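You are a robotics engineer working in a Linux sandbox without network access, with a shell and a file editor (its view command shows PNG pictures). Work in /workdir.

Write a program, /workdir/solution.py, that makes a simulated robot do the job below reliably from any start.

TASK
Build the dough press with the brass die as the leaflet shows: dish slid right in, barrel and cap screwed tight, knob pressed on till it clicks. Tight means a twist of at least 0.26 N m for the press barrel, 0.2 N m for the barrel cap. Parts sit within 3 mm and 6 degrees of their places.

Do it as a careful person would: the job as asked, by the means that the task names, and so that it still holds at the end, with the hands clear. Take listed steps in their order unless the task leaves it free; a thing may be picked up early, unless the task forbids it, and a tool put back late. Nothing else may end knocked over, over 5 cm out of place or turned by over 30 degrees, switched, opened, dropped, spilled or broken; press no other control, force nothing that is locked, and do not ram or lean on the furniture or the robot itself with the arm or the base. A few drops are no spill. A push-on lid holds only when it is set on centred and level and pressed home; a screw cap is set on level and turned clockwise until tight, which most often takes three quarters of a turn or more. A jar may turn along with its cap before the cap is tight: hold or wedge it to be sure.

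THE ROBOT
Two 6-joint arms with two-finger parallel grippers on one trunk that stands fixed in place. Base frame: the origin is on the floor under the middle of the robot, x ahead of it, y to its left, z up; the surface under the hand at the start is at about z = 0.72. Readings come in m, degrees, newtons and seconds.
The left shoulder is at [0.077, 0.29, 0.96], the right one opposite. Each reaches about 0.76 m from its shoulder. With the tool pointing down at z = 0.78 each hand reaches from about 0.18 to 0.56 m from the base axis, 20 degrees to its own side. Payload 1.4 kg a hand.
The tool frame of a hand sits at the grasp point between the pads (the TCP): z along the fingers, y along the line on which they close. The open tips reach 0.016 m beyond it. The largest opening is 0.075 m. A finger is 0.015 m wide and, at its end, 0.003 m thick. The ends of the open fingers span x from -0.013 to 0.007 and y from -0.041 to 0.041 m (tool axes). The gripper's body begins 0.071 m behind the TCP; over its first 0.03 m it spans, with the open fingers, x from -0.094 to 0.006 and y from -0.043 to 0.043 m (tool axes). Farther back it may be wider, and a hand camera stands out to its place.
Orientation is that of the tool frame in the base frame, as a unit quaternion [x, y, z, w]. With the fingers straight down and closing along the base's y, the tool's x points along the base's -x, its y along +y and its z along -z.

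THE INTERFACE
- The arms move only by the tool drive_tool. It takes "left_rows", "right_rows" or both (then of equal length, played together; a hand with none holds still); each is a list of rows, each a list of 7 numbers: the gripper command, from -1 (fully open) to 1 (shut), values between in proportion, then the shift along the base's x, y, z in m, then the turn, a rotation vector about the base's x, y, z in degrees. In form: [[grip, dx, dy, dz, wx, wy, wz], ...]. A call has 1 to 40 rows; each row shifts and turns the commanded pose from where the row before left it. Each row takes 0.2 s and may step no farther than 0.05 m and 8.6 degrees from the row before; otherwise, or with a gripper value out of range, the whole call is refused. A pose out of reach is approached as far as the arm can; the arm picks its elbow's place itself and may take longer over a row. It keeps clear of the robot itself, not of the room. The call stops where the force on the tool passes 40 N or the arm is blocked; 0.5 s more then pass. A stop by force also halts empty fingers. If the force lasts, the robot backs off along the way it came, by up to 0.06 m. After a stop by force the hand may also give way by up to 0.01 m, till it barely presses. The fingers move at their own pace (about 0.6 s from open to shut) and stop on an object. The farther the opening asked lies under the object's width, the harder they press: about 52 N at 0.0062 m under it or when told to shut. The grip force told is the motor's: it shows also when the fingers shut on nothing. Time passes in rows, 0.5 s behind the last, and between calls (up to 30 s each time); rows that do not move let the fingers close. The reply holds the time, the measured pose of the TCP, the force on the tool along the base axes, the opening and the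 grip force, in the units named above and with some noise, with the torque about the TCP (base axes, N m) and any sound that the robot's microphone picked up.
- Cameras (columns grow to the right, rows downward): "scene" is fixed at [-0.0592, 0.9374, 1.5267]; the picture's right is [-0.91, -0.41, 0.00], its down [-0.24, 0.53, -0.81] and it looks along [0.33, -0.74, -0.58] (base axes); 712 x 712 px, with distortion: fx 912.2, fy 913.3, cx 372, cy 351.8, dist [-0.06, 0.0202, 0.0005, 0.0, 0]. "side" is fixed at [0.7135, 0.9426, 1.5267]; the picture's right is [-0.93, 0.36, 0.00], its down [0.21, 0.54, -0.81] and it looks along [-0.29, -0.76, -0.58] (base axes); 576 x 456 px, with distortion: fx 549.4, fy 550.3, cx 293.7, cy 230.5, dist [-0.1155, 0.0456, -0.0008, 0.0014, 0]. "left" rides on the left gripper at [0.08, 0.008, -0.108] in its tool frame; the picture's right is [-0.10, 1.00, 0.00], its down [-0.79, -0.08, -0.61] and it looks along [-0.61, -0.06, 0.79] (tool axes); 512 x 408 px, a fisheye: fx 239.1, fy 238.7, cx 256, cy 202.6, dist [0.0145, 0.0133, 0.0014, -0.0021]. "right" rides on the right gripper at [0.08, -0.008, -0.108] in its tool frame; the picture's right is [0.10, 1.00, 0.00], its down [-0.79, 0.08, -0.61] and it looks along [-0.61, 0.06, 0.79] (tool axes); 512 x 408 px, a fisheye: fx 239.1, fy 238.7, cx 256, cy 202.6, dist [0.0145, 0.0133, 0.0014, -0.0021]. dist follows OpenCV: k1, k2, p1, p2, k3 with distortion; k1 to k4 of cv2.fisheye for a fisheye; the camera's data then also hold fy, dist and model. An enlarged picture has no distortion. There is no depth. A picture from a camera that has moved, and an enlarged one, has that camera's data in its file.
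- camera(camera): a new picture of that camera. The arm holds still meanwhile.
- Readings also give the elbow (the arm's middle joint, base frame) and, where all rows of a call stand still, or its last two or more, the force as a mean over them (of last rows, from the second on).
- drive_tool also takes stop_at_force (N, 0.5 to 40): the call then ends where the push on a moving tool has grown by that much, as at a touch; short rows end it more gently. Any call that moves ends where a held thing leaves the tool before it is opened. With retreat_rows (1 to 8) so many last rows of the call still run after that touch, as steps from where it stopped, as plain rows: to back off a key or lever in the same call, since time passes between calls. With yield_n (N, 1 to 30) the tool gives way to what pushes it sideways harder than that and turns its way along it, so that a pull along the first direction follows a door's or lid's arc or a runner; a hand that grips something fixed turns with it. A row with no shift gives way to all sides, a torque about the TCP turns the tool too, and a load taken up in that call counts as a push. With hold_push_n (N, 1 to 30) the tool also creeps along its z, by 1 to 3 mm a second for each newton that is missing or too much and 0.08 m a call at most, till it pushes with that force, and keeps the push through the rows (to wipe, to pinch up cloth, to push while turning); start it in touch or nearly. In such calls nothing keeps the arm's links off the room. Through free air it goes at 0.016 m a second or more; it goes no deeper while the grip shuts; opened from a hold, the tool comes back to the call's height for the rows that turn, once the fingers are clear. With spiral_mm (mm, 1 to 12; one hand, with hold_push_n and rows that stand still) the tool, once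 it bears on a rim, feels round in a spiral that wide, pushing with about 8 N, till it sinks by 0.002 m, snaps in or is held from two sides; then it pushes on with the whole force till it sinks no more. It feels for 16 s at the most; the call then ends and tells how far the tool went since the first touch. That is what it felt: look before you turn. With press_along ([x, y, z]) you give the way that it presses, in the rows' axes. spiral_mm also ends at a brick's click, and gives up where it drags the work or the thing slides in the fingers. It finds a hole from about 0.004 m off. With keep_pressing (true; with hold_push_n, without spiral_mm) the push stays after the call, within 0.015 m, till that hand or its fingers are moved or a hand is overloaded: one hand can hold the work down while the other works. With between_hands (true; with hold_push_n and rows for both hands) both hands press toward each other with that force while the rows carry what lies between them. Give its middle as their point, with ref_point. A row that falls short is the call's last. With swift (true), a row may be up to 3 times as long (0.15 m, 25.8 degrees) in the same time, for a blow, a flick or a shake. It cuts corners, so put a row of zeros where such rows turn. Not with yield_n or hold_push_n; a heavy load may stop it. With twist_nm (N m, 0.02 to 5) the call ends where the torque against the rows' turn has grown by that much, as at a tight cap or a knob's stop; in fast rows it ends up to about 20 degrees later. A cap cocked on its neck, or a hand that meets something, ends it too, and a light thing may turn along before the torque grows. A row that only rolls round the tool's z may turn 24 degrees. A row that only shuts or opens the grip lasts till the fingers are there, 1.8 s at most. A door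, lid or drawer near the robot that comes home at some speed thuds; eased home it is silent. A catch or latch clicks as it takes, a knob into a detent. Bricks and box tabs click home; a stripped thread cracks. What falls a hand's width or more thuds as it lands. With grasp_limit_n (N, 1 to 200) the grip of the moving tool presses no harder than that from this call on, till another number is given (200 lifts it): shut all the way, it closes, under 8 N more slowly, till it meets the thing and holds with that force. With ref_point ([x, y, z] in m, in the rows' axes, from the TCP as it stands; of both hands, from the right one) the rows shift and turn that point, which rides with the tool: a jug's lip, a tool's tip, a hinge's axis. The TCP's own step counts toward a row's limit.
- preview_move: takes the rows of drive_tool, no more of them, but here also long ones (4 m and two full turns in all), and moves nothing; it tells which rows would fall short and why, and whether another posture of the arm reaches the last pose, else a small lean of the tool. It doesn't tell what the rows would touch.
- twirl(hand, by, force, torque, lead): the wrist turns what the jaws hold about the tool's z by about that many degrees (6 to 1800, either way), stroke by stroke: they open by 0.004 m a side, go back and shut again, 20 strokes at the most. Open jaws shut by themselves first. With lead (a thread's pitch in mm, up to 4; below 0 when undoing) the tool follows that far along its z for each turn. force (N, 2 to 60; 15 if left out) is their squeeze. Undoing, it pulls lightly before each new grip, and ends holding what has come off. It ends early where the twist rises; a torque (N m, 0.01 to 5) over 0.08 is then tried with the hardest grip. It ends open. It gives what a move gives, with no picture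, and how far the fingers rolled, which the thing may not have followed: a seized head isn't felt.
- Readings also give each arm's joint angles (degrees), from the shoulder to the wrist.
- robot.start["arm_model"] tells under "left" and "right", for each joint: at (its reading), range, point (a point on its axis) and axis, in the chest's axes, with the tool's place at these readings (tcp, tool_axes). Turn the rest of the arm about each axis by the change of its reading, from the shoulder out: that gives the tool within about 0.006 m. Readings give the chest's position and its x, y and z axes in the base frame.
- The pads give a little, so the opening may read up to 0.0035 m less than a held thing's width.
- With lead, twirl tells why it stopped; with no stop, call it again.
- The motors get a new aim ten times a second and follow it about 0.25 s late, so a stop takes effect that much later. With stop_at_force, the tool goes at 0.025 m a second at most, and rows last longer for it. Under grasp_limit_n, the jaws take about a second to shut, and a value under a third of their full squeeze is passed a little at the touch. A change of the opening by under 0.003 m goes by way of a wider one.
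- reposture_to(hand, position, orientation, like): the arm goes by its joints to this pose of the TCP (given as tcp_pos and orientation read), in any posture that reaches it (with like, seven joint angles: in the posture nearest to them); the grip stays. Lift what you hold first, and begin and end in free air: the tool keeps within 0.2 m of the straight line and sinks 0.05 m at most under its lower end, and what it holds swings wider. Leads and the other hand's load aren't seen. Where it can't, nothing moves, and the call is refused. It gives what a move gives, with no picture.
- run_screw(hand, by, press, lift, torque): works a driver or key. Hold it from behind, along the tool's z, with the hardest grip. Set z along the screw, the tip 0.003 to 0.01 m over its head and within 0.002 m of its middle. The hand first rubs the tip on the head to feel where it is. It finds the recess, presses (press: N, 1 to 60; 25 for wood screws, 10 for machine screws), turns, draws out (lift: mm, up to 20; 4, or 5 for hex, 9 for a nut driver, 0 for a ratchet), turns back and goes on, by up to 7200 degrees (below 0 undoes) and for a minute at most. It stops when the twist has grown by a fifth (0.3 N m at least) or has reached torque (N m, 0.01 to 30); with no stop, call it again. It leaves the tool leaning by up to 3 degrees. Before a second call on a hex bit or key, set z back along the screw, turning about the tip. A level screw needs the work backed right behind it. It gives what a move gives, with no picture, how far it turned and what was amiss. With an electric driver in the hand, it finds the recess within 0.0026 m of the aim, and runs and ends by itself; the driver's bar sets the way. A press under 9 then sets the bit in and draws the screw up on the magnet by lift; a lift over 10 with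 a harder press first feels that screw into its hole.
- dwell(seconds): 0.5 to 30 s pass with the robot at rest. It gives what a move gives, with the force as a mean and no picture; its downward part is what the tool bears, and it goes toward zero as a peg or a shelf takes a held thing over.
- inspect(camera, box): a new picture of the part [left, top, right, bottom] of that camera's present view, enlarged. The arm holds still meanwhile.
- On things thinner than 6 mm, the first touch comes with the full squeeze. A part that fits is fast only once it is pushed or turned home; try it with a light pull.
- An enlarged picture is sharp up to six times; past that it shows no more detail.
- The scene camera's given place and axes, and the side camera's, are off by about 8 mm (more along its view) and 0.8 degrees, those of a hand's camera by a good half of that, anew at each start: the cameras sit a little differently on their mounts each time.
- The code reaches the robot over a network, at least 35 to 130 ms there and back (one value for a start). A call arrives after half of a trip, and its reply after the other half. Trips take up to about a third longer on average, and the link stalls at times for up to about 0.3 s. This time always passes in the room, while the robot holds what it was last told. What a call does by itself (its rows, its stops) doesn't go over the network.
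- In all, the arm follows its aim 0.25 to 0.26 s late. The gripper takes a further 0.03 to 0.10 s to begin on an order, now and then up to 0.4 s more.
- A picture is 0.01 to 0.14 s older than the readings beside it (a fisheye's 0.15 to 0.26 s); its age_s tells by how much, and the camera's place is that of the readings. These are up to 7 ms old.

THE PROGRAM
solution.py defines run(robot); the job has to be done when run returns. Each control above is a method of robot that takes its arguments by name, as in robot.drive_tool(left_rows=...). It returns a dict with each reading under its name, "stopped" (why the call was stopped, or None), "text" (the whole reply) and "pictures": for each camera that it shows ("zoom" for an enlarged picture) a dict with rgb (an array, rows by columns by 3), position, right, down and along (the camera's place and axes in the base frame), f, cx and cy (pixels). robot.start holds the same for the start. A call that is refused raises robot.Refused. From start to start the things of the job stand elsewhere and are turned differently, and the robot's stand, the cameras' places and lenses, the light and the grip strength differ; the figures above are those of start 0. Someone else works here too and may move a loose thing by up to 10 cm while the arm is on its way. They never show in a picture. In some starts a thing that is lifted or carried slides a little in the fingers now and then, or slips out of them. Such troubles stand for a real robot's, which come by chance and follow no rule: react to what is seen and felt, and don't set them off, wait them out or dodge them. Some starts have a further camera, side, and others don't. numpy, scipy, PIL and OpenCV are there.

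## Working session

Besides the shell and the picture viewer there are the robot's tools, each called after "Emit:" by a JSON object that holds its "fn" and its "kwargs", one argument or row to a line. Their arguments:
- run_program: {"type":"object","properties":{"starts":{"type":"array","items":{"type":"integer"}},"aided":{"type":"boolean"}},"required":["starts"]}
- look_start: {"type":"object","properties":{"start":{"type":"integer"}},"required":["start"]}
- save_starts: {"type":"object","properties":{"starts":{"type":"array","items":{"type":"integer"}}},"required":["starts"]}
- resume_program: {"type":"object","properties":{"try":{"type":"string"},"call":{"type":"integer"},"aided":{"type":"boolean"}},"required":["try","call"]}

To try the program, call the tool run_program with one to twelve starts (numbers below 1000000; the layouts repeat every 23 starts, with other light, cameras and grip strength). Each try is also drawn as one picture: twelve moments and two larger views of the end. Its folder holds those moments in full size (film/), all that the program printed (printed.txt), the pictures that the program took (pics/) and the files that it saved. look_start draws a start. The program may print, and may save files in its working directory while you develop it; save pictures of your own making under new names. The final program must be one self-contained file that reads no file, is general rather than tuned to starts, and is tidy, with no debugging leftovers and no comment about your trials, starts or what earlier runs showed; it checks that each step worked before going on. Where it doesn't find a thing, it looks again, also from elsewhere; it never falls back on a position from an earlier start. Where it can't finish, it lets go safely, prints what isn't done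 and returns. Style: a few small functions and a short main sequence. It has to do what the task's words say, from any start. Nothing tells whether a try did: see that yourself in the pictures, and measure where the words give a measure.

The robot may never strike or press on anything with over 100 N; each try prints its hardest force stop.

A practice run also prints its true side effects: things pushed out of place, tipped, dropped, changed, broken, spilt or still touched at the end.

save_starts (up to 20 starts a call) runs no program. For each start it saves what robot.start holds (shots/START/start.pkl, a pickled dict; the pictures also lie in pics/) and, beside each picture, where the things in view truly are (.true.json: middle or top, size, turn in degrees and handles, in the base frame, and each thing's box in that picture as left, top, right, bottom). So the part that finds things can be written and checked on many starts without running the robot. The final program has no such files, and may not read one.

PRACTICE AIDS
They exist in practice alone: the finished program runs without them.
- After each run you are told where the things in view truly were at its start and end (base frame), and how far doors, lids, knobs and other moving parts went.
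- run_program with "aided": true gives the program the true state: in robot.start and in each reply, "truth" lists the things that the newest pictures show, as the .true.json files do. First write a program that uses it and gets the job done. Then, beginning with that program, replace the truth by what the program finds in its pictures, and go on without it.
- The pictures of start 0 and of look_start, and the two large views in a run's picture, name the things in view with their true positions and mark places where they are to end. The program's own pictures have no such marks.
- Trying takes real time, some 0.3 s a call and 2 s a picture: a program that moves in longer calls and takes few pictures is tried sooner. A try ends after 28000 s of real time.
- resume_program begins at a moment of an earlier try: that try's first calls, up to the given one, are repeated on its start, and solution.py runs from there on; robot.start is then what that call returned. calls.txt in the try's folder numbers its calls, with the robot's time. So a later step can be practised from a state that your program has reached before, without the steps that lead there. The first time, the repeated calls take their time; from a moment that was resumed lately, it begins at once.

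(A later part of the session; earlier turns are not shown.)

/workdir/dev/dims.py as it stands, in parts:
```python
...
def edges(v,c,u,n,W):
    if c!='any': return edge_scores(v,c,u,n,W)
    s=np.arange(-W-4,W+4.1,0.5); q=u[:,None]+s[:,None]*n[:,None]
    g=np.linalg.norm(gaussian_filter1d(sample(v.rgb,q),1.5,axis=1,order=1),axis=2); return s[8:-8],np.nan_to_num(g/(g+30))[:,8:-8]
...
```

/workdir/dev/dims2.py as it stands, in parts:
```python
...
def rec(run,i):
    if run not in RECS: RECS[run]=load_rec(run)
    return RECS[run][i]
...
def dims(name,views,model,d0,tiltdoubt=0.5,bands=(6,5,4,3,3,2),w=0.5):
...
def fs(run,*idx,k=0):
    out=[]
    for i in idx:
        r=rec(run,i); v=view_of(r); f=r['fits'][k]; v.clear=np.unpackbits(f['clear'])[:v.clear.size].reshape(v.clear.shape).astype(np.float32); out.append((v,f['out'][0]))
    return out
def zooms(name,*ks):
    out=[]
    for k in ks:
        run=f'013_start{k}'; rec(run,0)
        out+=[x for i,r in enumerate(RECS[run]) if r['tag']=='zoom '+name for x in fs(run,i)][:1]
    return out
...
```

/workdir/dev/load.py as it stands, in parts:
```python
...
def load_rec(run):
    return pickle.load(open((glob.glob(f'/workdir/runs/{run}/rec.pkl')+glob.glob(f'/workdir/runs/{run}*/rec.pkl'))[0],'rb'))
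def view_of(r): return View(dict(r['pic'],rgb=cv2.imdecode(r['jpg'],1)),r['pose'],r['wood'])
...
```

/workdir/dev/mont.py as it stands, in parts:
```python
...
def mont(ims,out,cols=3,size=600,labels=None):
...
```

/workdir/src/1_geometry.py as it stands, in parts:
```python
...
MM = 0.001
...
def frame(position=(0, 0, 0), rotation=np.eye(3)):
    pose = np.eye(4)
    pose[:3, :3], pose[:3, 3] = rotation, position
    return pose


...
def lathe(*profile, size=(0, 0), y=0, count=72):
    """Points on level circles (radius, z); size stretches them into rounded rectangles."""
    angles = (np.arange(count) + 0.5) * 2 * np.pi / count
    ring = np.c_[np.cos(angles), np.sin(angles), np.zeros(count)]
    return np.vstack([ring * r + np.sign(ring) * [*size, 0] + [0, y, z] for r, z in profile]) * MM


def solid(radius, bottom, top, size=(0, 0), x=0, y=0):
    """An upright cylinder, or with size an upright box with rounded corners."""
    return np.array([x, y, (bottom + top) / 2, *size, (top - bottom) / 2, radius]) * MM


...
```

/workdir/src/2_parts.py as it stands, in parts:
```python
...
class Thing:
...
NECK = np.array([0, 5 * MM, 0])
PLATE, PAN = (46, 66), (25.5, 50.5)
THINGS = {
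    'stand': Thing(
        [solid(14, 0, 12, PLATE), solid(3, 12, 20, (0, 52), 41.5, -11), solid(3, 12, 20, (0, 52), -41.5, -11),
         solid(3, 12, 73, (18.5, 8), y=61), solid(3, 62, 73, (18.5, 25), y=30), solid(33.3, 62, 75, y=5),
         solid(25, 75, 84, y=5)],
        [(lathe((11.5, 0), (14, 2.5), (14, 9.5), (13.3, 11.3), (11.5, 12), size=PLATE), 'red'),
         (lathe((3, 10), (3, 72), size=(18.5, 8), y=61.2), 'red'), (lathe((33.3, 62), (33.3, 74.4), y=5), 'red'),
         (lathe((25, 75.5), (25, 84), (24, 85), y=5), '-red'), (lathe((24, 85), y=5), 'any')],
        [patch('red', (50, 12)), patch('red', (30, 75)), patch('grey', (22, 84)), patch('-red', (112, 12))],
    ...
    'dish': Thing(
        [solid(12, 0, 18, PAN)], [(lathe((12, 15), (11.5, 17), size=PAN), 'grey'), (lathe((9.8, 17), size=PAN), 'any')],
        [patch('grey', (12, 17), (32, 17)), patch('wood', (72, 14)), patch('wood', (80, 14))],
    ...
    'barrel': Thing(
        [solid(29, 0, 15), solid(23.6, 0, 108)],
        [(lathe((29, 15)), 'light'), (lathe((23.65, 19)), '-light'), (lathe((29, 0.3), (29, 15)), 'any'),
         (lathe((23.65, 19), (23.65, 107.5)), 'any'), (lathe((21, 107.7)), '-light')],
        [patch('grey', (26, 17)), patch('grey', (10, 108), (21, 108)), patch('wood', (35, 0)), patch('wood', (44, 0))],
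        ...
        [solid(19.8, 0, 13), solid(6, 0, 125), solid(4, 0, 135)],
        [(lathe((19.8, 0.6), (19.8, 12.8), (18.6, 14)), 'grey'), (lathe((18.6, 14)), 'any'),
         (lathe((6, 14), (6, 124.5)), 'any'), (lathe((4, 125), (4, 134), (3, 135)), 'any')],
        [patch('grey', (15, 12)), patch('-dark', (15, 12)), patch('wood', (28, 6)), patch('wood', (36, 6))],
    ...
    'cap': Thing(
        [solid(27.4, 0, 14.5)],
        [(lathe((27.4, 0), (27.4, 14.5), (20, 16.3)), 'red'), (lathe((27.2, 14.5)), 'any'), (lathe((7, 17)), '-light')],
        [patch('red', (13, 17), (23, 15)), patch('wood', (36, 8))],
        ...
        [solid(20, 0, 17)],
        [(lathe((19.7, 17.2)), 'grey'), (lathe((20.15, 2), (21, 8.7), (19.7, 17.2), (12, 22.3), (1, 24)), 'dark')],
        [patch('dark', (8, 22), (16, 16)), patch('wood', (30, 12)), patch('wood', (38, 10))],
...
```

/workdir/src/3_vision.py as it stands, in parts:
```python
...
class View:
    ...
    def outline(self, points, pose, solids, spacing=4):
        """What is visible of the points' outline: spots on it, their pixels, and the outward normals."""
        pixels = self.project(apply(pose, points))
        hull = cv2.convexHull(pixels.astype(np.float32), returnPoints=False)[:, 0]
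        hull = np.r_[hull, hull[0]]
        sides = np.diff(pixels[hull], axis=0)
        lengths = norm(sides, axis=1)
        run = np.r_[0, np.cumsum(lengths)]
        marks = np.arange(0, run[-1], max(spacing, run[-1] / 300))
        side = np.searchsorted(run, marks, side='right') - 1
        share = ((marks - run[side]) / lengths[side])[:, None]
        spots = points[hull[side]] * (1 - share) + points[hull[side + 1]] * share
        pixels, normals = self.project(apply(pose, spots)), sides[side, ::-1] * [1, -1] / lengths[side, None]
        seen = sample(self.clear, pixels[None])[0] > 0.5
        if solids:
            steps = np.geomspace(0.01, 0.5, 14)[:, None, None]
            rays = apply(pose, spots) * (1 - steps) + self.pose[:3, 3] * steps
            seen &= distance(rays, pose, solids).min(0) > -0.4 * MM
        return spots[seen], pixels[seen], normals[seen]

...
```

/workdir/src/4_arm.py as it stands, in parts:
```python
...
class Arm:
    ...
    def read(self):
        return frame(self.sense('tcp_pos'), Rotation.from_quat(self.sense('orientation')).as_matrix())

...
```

View /tmp/a.png

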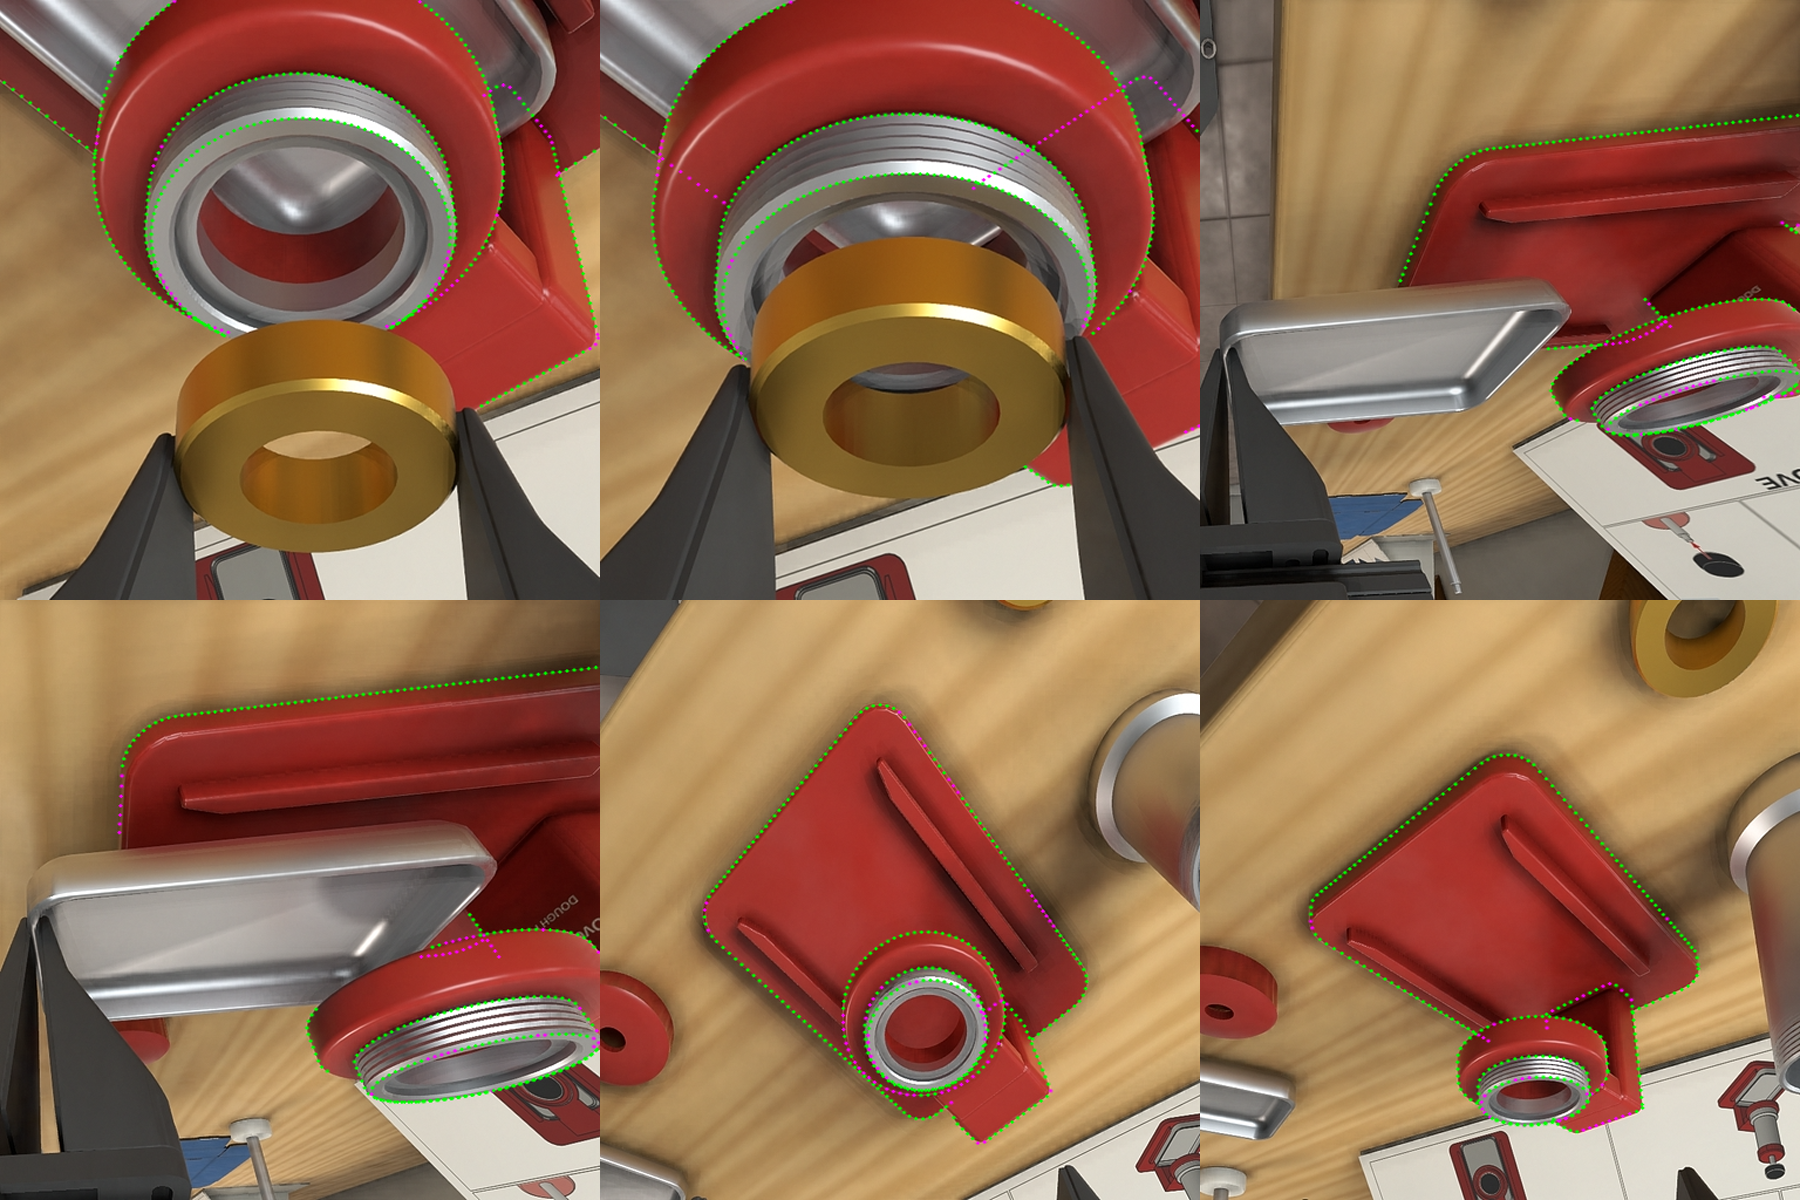

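```bash
cd /workdir && ls -ld --time-style=full-iso runs/013* runs/014* runs/012* | cut -c30-; python3 - <<'E'
import re
p='/workdir/src/2_parts.py'; s=open(p).read()
s=s.replace("solid(33.3, 62, 75, y=5)","solid(33.8, 62, 74.5, y=5)")
s=s.replace("""(lathe((3, 10), (3, 72), size=(18.5, 8), y=61.2), 'red'), (lathe((33.3, 62), (33.3, 74.4), y=5), 'red'),
         (lathe((25, 75.5), (25, 84), (24, 85), y=5), '-red'), (lathe((24, 85), y=5), 'any')],""",
"""(lathe((3, 10), (3, 72.3), size=(18.5, 8.1), y=61.4), 'red'),
         (lathe((33.1, 62.1), (34.1, 63.1), (34.1, 73.4), y=5), 'red'),
         (lathe((25.15, 75.8), (25.15, 83.9), (24.2, 85), y=5), '-red'), (lathe((24.2, 85), y=5), 'any')],""")
s=s.replace("PAN = (46, 66), (25.5, 50.5)","PAN = (46, 66), (27, 52)")
s=s.replace("""[solid(12, 0, 18, PAN)], [(lathe((12, 15), (11.5, 17), size=PAN), 'grey'), (lathe((9.8, 17), size=PAN), 'any')],""",
"""[solid(10.5, 0, 17.5, PAN)],
        [(lathe((10.5, 16.5), (10.1, 17.65), (9.25, 18), size=PAN), 'grey'), (lathe((8.4, 17.8), size=PAN), 'any')],""")
open(p,'w').write(s)
p='/workdir/src/3_vision.py'; s=open(p).read()
s=s.replace("np.geomspace(0.01, 0.5, 14)","np.linspace(0.1, 0.8, 24) ** 2").replace("steps = np.linspace(0.1, 0.8, 24) ** 2[:, None, None]","steps = np.linspace(0.1, 0.8, 24)[:, None, None] ** 2")
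open(p,'w').write(s)
E
grep -n "steps = np.lin" src/3_vision.py
cat >> dev/dims2.py <<'E'
def fs2(run,*idx):
    out=[]
    for i in idx:
        r=rec(run,i); v=view_of(r); f=r['fits'][-1]; v.clear=np.unpackbits(f['clear'])[:v.clear.size].reshape(v.clear.shape).astype(np.float32)
        T=f['out'][0]
        if f['name']=='other': T=T@frame(f['thing'][0][0][:3]-THINGS['stand'].solids[0][:3])
        out.append((v,T))
    return out
def lift(th,z): return [p+np.r_[0,5*MM,z*MM,0,0,0,0] for p in th.solids],[(p+[0,5*MM,z*MM],c) for p,c in th.edges]
E
cat > dev/t.py <<'E'
exec(open('/workdir/dev/dims2.py').read())
S=THINGS['stand']; DS=[solid(10.5,12,29.5,PAN,y=-12.5)]
def m(zd,zg):
    a,b=lift(THINGS['die'],zd); return Thing(S.solids+a+DS,S.edges+b)
dims('die',fs2('014_start0',48,51,52),m,dict(zd=81.5,zg=85),tiltdoubt=1.5)
def m(zd,zg):
    a,b=lift(THINGS['die'],zd); c,d=lift(THINGS['gasket'],zg); return Thing(S.solids+a+c+DS,S.edges+b+d)
dims('gasket',fs2('014_start0',53,56,57),m,dict(zd=81.5,zg=85),tiltdoubt=1.5)
def bar(ro,r1,z1,r2,zt,rt): return Thing([solid(29,0,15),solid(23.5,0,107)],[(lathe((29, 15)), 'light'), (lathe((23.65, 19)), '-light'), (lathe((29, 0.3), (29, 15)), 'any'),(lathe((23.65, 19), (ro, zt),(rt,108)), 'any'), (lathe((r1, z1)), '-light'),(lathe((r2,108)),'any')])
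def m(**k):
    a,b=lift(bar(**k),76); return Thing(S.solids+a+DS,S.edges[:3]+b)
V=fs2('014_start0',58,61,62)
ims=dims('barrel',V,m,dict(ro=23.65,r1=21,z1=107.7,r2=22.8,zt=107.2,rt=22.8),tiltdoubt=1.5)
def pl(r,z0,z1,rt,rr,zs,r2): return Thing(THINGS['plunger'].solids,[(lathe((r-.6,0),(r, z0), (r, z1), (rt, 14)), 'grey'), (lathe((rt, 14)), 'any'),(lathe((rr, 14), (rr, zs)), 'any'), (lathe((r2, 125), (r2, 134), (3, 135)), 'any')])
ims+=dims('plunger',fs('014_start0',59,60,61,62)+zooms('plunger',0,4,12),pl,dict(r=19.8,z0=.6,z1=12.8,rt=18.6,rr=6,zs=124.5,r2=4),tiltdoubt=1)[:3]
mont(ims[:6],'/tmp/a.png',3,600,['']*9)
E
time python3 dev/t.py
```

```text
 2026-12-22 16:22:01.311738490 +0000 runs/012_start0
 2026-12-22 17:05:51.175849413 +0000 runs/013_start0
 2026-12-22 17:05:18.375848029 +0000 runs/013_start1
 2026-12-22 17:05:39.087848903 +0000 runs/013_start12
 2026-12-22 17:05:10.015847677 +0000 runs/013_start17
 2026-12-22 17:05:23.435848243 +0000 runs/013_start21
 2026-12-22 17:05:37.303848828 +0000 runs/013_start4
 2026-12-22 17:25:40.615899581 +0000 runs/014_start0
83:            steps = np.linspace(0.1, 0.8, 24)[:, None, None] ** 2
die 0.44 {'zd': 82.34, 'zg': 85.0}
  share 0.70 depth err 1.3 of 247 [ 1.04  0.34 -1.16  0.29 -0.45]
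  share 0.66 depth err 3.1 of 244 [ 1.98 -1.27 -2.31 -0.23 -0.54]
  share 0.85 depth err 1.2 of 221 [ 0.61 -0.29 -0.97  0.19  0.1 ]
gasket 0.65 {'zd': 82.54, 'zg': 85.71}
  share 0.58 depth err 0.1 of 250 [ 0.98  1.16 -0.1   0.3  -0.65]
  share 0.59 depth err 2.8 of 287 [ 1.57 -0.45 -2.43 -0.   -0.48]
  share 0.69 depth err 3.4 of 264 [ 2.02 -1.27 -2.65 -0.19 -0.53]
barrel 0.15 {'ro': 23.68, 'r1': 21.7, 'z1': 108.01, 'r2': 23.02, 'zt': 107.07, 'rt': 23.05}
  share 0.90 depth err -0.4 of 287 [-0.09  0.13  0.4   0.02 -0.02]
  share 0.89 depth err -0.4 of 394 [-0.69 -0.58  0.16 -0.27  0.31]
  share 0.90 depth err -0.5 of 364 [-0.7  -0.58  0.15 -0.26  0.3 ]
plunger 0.1 {'r': 19.88, 'z0': 0.52, 'z1': 12.02, 'rt': 18.59, 'rr': 5.99, 'zs': 125.03, 'r2': 4.0}
  share 0.87 depth err 0.2 of 250 [ 0.18 -0.02 -0.09 -0.02 -0.04]
  share 0.88 depth err 0.0 of 214 [ 0.11 -0.03  0.03 -0.02 -0.15]
  share 0.89 depth err 0.6 of 199 [ 0.32  0.38 -0.38  0.31 -0.26]
  share 0.93 depth err 0.6 of 199 [ 0.31  0.37 -0.35  0.31 -0.27]
  share 0.87 depth err 0.2 of 428 [ 0.18 -0.06 -0.07 -0.03 -0.08]
  share 0.88 depth err -0.0 of 437 [ 0.05 -0.03  0.1  -0.05 -0.12]
  share 0.89 depth err 0.8 of 402 [ 0.29  0.3  -0.65 -0.04  0.06]
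real	0m13.884s
user	0m18.840s
sys	0m0.199s
```

View /tmp/a.png

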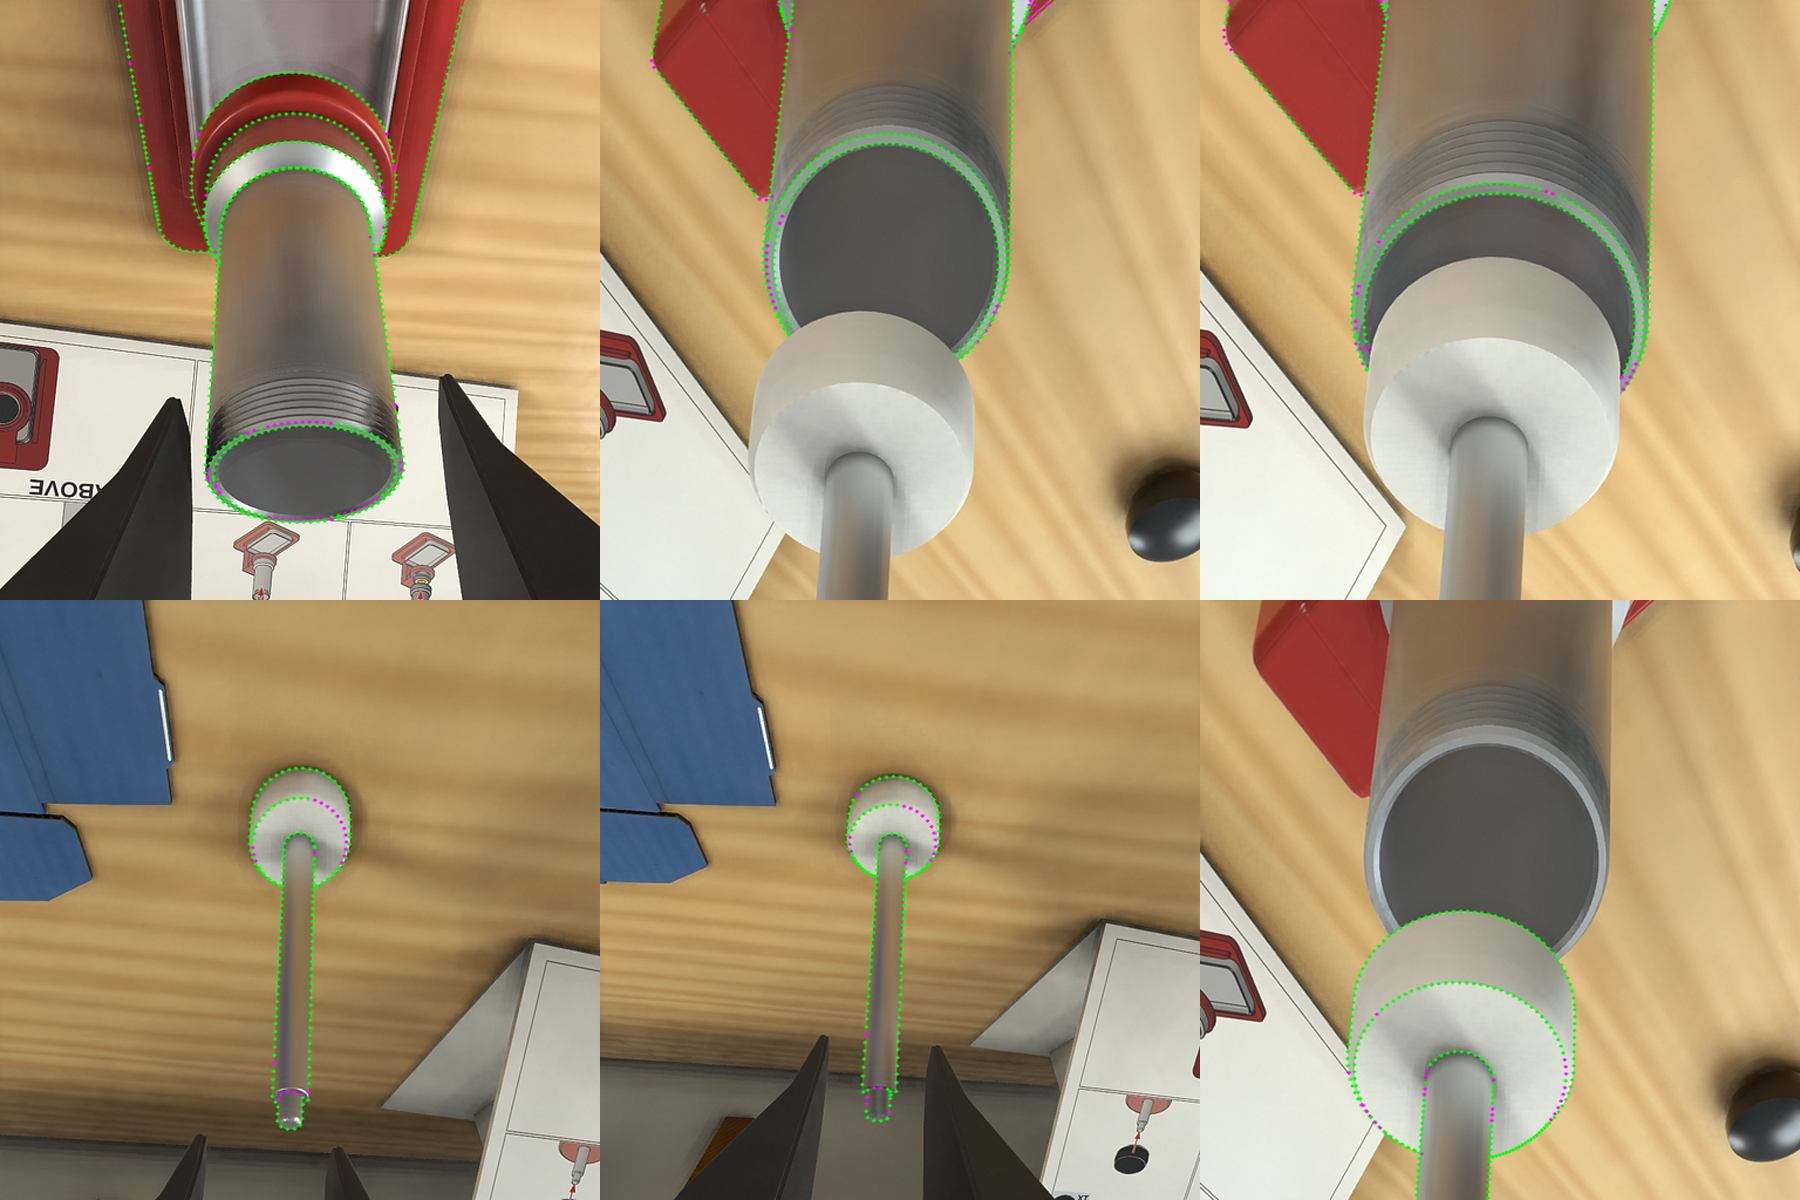

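```bash
cd /workdir && cat > dev/t.py <<'E'
exec(open('/workdir/dev/dims2.py').read())
R=load_rec('012_start0'); print([(i,r['tag'][:12]) for i,r in enumerate(R) if 19<i<36])
def cap(r,z0,z1,r2,z2,rh,zh): return Thing(THINGS['cap'].solids,[(lathe((r-.4,0),(r, z0), (r, z1),(r2,z2), (20, 16.4),(8,17)), 'red'), (lathe((r2, z2)), 'any'), (lathe((rh, zh)), '-light')])
ims=dims('cap',zooms('cap',0,1,4,12,17,21),cap,dict(r=27.4,z0=.4,z1=14,r2=26.8,z2=14.8,rh=7,zh=17))[:3]
def kn(r0,z0,r1,z1,r2,z2,r3,z3): return Thing(THINGS['knob'].solids,[(lathe((r2,z2)), 'grey'), (lathe((r0,z0), (r1,z1), (r2,z2), (r3,z3), (1, 24)), 'dark')])
V=zooms('knob',0,1,4,12,17,21)
ims+=dims('knob',V,kn,dict(r0=20.15,z0=2,r1=21,z1=8.7,r2=19.7,z2=17.2,r3=12,z3=22.3))[:3]
ims+=[view_of(R[i]).lens['rgb'][...,::-1] for i in (23,29,31)]
mont(ims,'/tmp/a.png',3,600,['']*9)
E
time python3 dev/t.py
```

```text
[(20, 'down cap'), (21, 'find knob'), (22, 'find knob'), (23, 'held knob'), (24, 'held knob'), (25, 'over knob'), (26, 'over knob'), (27, 'over knob'), (28, 'down knob'), (29, 'down knob'), (30, 'down knob'), (31, 'down knob'), (32, 'down knob'), (33, 'down knob'), (34, 'down knob'), (35, 'down knob')]
cap 0.1 {'r': 27.29, 'z0': -0.02, 'z1': 14.9, 'r2': 27.3, 'z2': 14.83, 'rh': 6.68, 'zh': 16.86}
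  share 0.97 depth err 0.0 of 394 [-0.09 -0.13 -0.11 -0.24  0.2 ]
  share 0.92 depth err 0.2 of 419 [-0.02 -0.05 -0.26 -0.3   0.14]
  share 0.97 depth err 0.2 of 437 [ 0.01 -0.03 -0.29 -0.18  0.12]
  share 0.90 depth err 0.0 of 381 [-0.08 -0.11 -0.12 -0.31  0.2 ]
  share 0.82 depth err -0.0 of 357 [-0.1  -0.04 -0.02 -0.14  0.25]
  share 0.90 depth err 0.2 of 411 [-0.02 -0.03 -0.27 -0.22  0.11]
knob 0.1 {'r0': 19.76, 'z0': 1.84, 'r1': 20.71, 'z1': 8.27, 'r2': 19.64, 'z2': 17.49, 'r3': 12.2, 'z3': 22.58}
  share 0.92 depth err -1.2 of 414 [-0.86 -0.24  0.89  0.04  0.11]
  share 0.91 depth err 2.0 of 587 [ 1.47 -0.18 -1.29  0.06 -0.05]
  share 0.90 depth err -0.6 of 477 [-0.58 -0.09  0.28  0.07  0.01]
  share 0.82 depth err -0.4 of 474 [-0.39 -0.08  0.13  0.13 -0.03]
  share 0.94 depth err -1.3 of 396 [-0.9   0.04  1.02  0.    0.13]
  share 0.77 depth err 1.0 of 509 [ 0.56 -0.08 -0.83  0.04  0.04]
real	0m5.374s
user	0m8.361s
sys	0m0.206s
```

View /tmp/a.png

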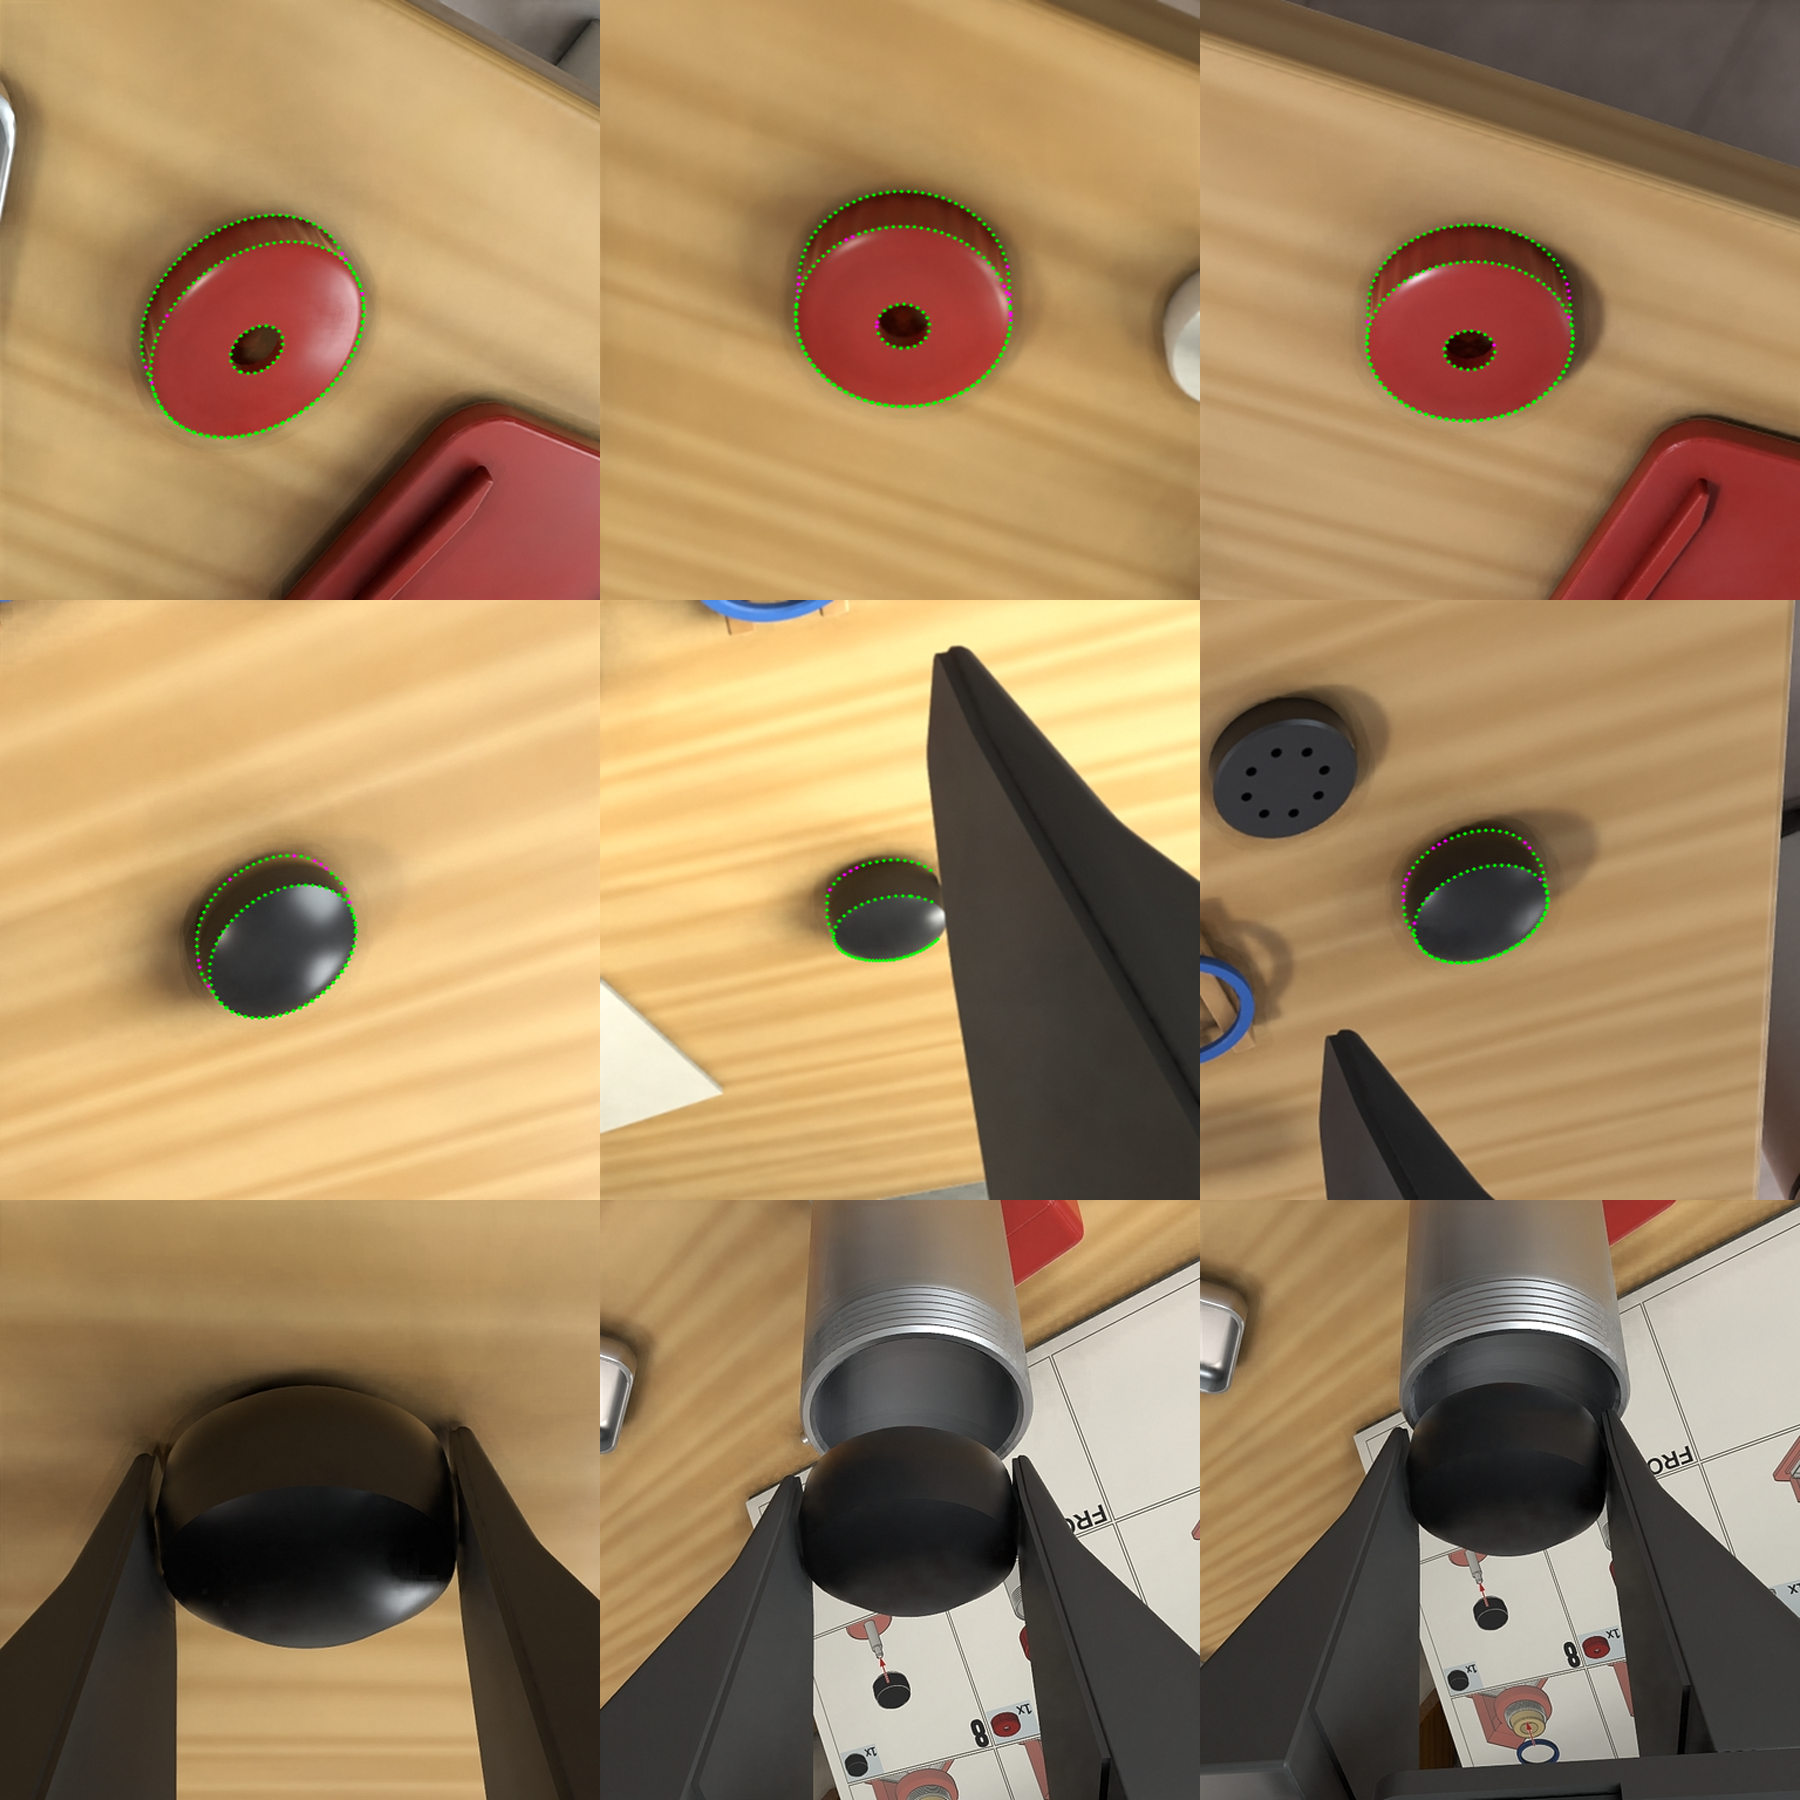

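```bash
cd /workdir && python3 - <<'E'
p='/workdir/src/2_parts.py'; s=open(p).read()
def rep(a,b):
    global s
    assert a in s,a
    s=s.replace(a,b)
rep("""(lathe((23.65, 19), (23.65, 107.5)), 'any'), (lathe((21, 107.7)), '-light')],""","""(lathe((23.65, 19), (23.65, 107.1), (23.05, 108)), 'any'), (lathe((21.7, 108)), '-light')],""")
rep("solid(23.6, 0, 108)","solid(23.6, 0, 107.5)")
rep("(lathe((19.8, 0.6), (19.8, 12.8), (18.6, 14)), 'grey')","(lathe((19.3, 0), (19.9, 0.5), (19.9, 12), (18.6, 14)), 'grey')")
rep("(lathe((6, 14), (6, 124.5)), 'any')","(lathe((6, 14), (6, 125)), 'any')")
rep("""[(lathe((27.4, 0), (27.4, 14.5), (20, 16.3)), 'red'), (lathe((27.2, 14.5)), 'any'), (lathe((7, 17)), '-light')],""",
"""[(lathe((27.3, 0), (27.3, 14.9), (20, 16.4), (8, 17)), 'red'), (lathe((27.3, 14.85)), 'any'),
         (lathe((6.7, 16.9)), '-light')],""")
rep("solid(27.4, 0, 14.5)","solid(27.3, 0, 15)")
rep("""[(lathe((19.7, 17.2)), 'grey'), (lathe((20.15, 2), (21, 8.7), (19.7, 17.2), (12, 22.3), (1, 24)), 'dark')],""",
"""[(lathe((19.7, 17.4)), 'grey'), (lathe((20, 2), (20.9, 8.5), (19.7, 17.4), (12, 22.5), (1, 24)), 'dark')],""")
open(p,'w').write(s)
E
grep -n "" runs/014_start0/log.txt | sed -n '/== screw/,/== let_go/p' | grep -E "twist|n3 |n2 |TRUE" | sed -e 's/ p \[[^]]*\]//' | cut -c1-210 | tail -32
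```

```text
356:#215 343.7 l n3  F [-0.2, 0.1, 0.3] T [0.01, -0.03, 0.02] gap 63.4 0.0  
357:#216 345.1 l n3 {'grasp_limit_n': 50} F [1.0, -1.0, 1.4] T [0.3, 0.23, -0.05] gap 45.8 51.8  
358:#217 351.5 l n23 {'twist_nm': 0.25} F [0.1, 0.2, 0.0] T [0.09, 0.62, 0.02] gap 45.7 52.0  
359:#218 352.7 l n2  F [-1.0, 0.9, -0.6] T [0.0, 0.0, 0.03] gap 62.7 0.0  
361:#220 358.6 l n3  F [-0.5, 0.6, -0.1] T [-0.01, 0.01, -0.03] gap 62.7 0.1  
362:#221 359.8 l n3  F [-0.8, 1.4, 0.9] T [-0.01, 0.0, 0.0] gap 62.7 0.1  
363:#222 361.1 l n3 {'grasp_limit_n': 50} F [-0.6, 1.4, 1.1] T [-0.36, -0.09, -0.03] gap 46.8 52.1  
364:#223 367.5 l n23 {'twist_nm': 0.25} F [1.4, 0.3, -0.1] T [0.02, 0.5, 0.04] gap 46.8 52.7  
365:#224 368.7 l n2  F [-0.5, 0.6, 1.3] T [0.0, 0.06, 0.0] gap 63.5 0.0  
367:#226 374.6 l n3  F [-0.6, 0.9, 0.0] T [-0.02, 0.03, -0.05] gap 63.5 0.0  
368:#227 375.8 l n3  F [0.6, -0.5, -0.5] T [-0.04, 0.01, 0.04] gap 63.5 0.2  
369:#228 377.2 l n3 {'grasp_limit_n': 50} F [1.0, -0.3, 0.3] T [-0.01, 0.02, 0.03] gap 46.0 51.7  
370:#229 382.8 l n23 {'twist_nm': 0.25} F [3.8, -1.0, 0.9] T [0.02, 0.32, 0.09] gap 46.0 51.2  
371:#230 383.9 l n2  F [-0.3, -1.5, 0.1] T [0.01, 0.01, 0.0] gap 62.6 0.0  
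373:#232 389.9 l n3  F [-0.2, 0.5, 0.5] T [0.03, 0.02, -0.05] gap 62.6 0.1  
374:#233 391.0 l n3  F [-0.6, 1.2, 0.5] T [-0.01, -0.01, 0.0] gap 62.6 0.1  
375:#234 392.4 l n3 {'grasp_limit_n': 50} F [-0.1, 1.2, -0.4] T [-0.01, 0.0, -0.04] gap 45.9 51.9  
376:#235 398.0 l n23 {'twist_nm': 0.25} F [0.1, -0.9, 0.5] T [0.09, -0.15, -0.14] gap 45.8 51.4 STOP stopped in row 21 (left hand): the torque grew by the amount asked; the commanded pose is now the measured on
377:#236 399.2 l n3  F [-2.0, 1.0, 0.6] T [0.0, 0.01, 0.16] gap 45.8 51.2  
378:#237 400.4 l n3  F [-2.3, -0.2, 0.3] T [0.1, -0.12, 0.3] gap 45.8 51.5  
379:#238 401.5 l n3  F [-0.9, -0.4, 0.1] T [-0.03, 0.14, 0.41] gap 45.8 51.4  
380:#239 402.7 l n3  F [-1.0, 0.2, 1.4] T [-0.08, 0.34, 0.24] gap 45.8 48.9  
381:#240 403.9 l n3  F [-2.6, -1.0, -0.2] T [0.0, -0.26, 0.42] gap 45.7 49.8  
382:#241 405.0 l n3  F [-1.6, -0.3, 0.2] T [0.12, 0.05, 0.52] gap 45.7 49.2  
383:#242 406.2 l n2  F [0.2, -0.1, 0.2] T [0.01, -0.02, 0.09] gap 63.0 0.0  
385:#244 412.3 l n3  F [-1.3, 1.7, 0.0] T [0.02, 0.01, -0.01] gap 63.0 0.0  
386:#245 413.7 l n3 {'grasp_limit_n': 50} F [-1.6, 1.7, 1.2] T [-0.43, -0.18, -0.08] gap 46.1 51.9  
387:#246 414.6 l n22 {'twist_nm': 0.25} F [-1.8, 1.2, -1.6] T [-0.15, -0.03, -0.12] gap 46.5 51.9 STOP stopped in row 2 (left hand): the torque grew by the amount asked; the commanded pose is now the measured o
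388:#247 415.8 l n3  F [0.7, -2.0, 1.6] T [0.17, 0.02, 0.23] gap 46.3 51.3  
389:#248 417.0 l n3  F [0.8, -1.7, 0.5] T [0.29, 0.0, 0.59] gap 46.5 52.4  
390:   TRUE stand [0.41, 0.062, 0.762] yaw -89.0 tilt 0 [0.72, 0.805] @ 248 {}
391:   TRUE barrel [0.415, 0.063, 0.85] yaw -57.0 tilt 0 [0.796, 0.904] @ 248 {}
```

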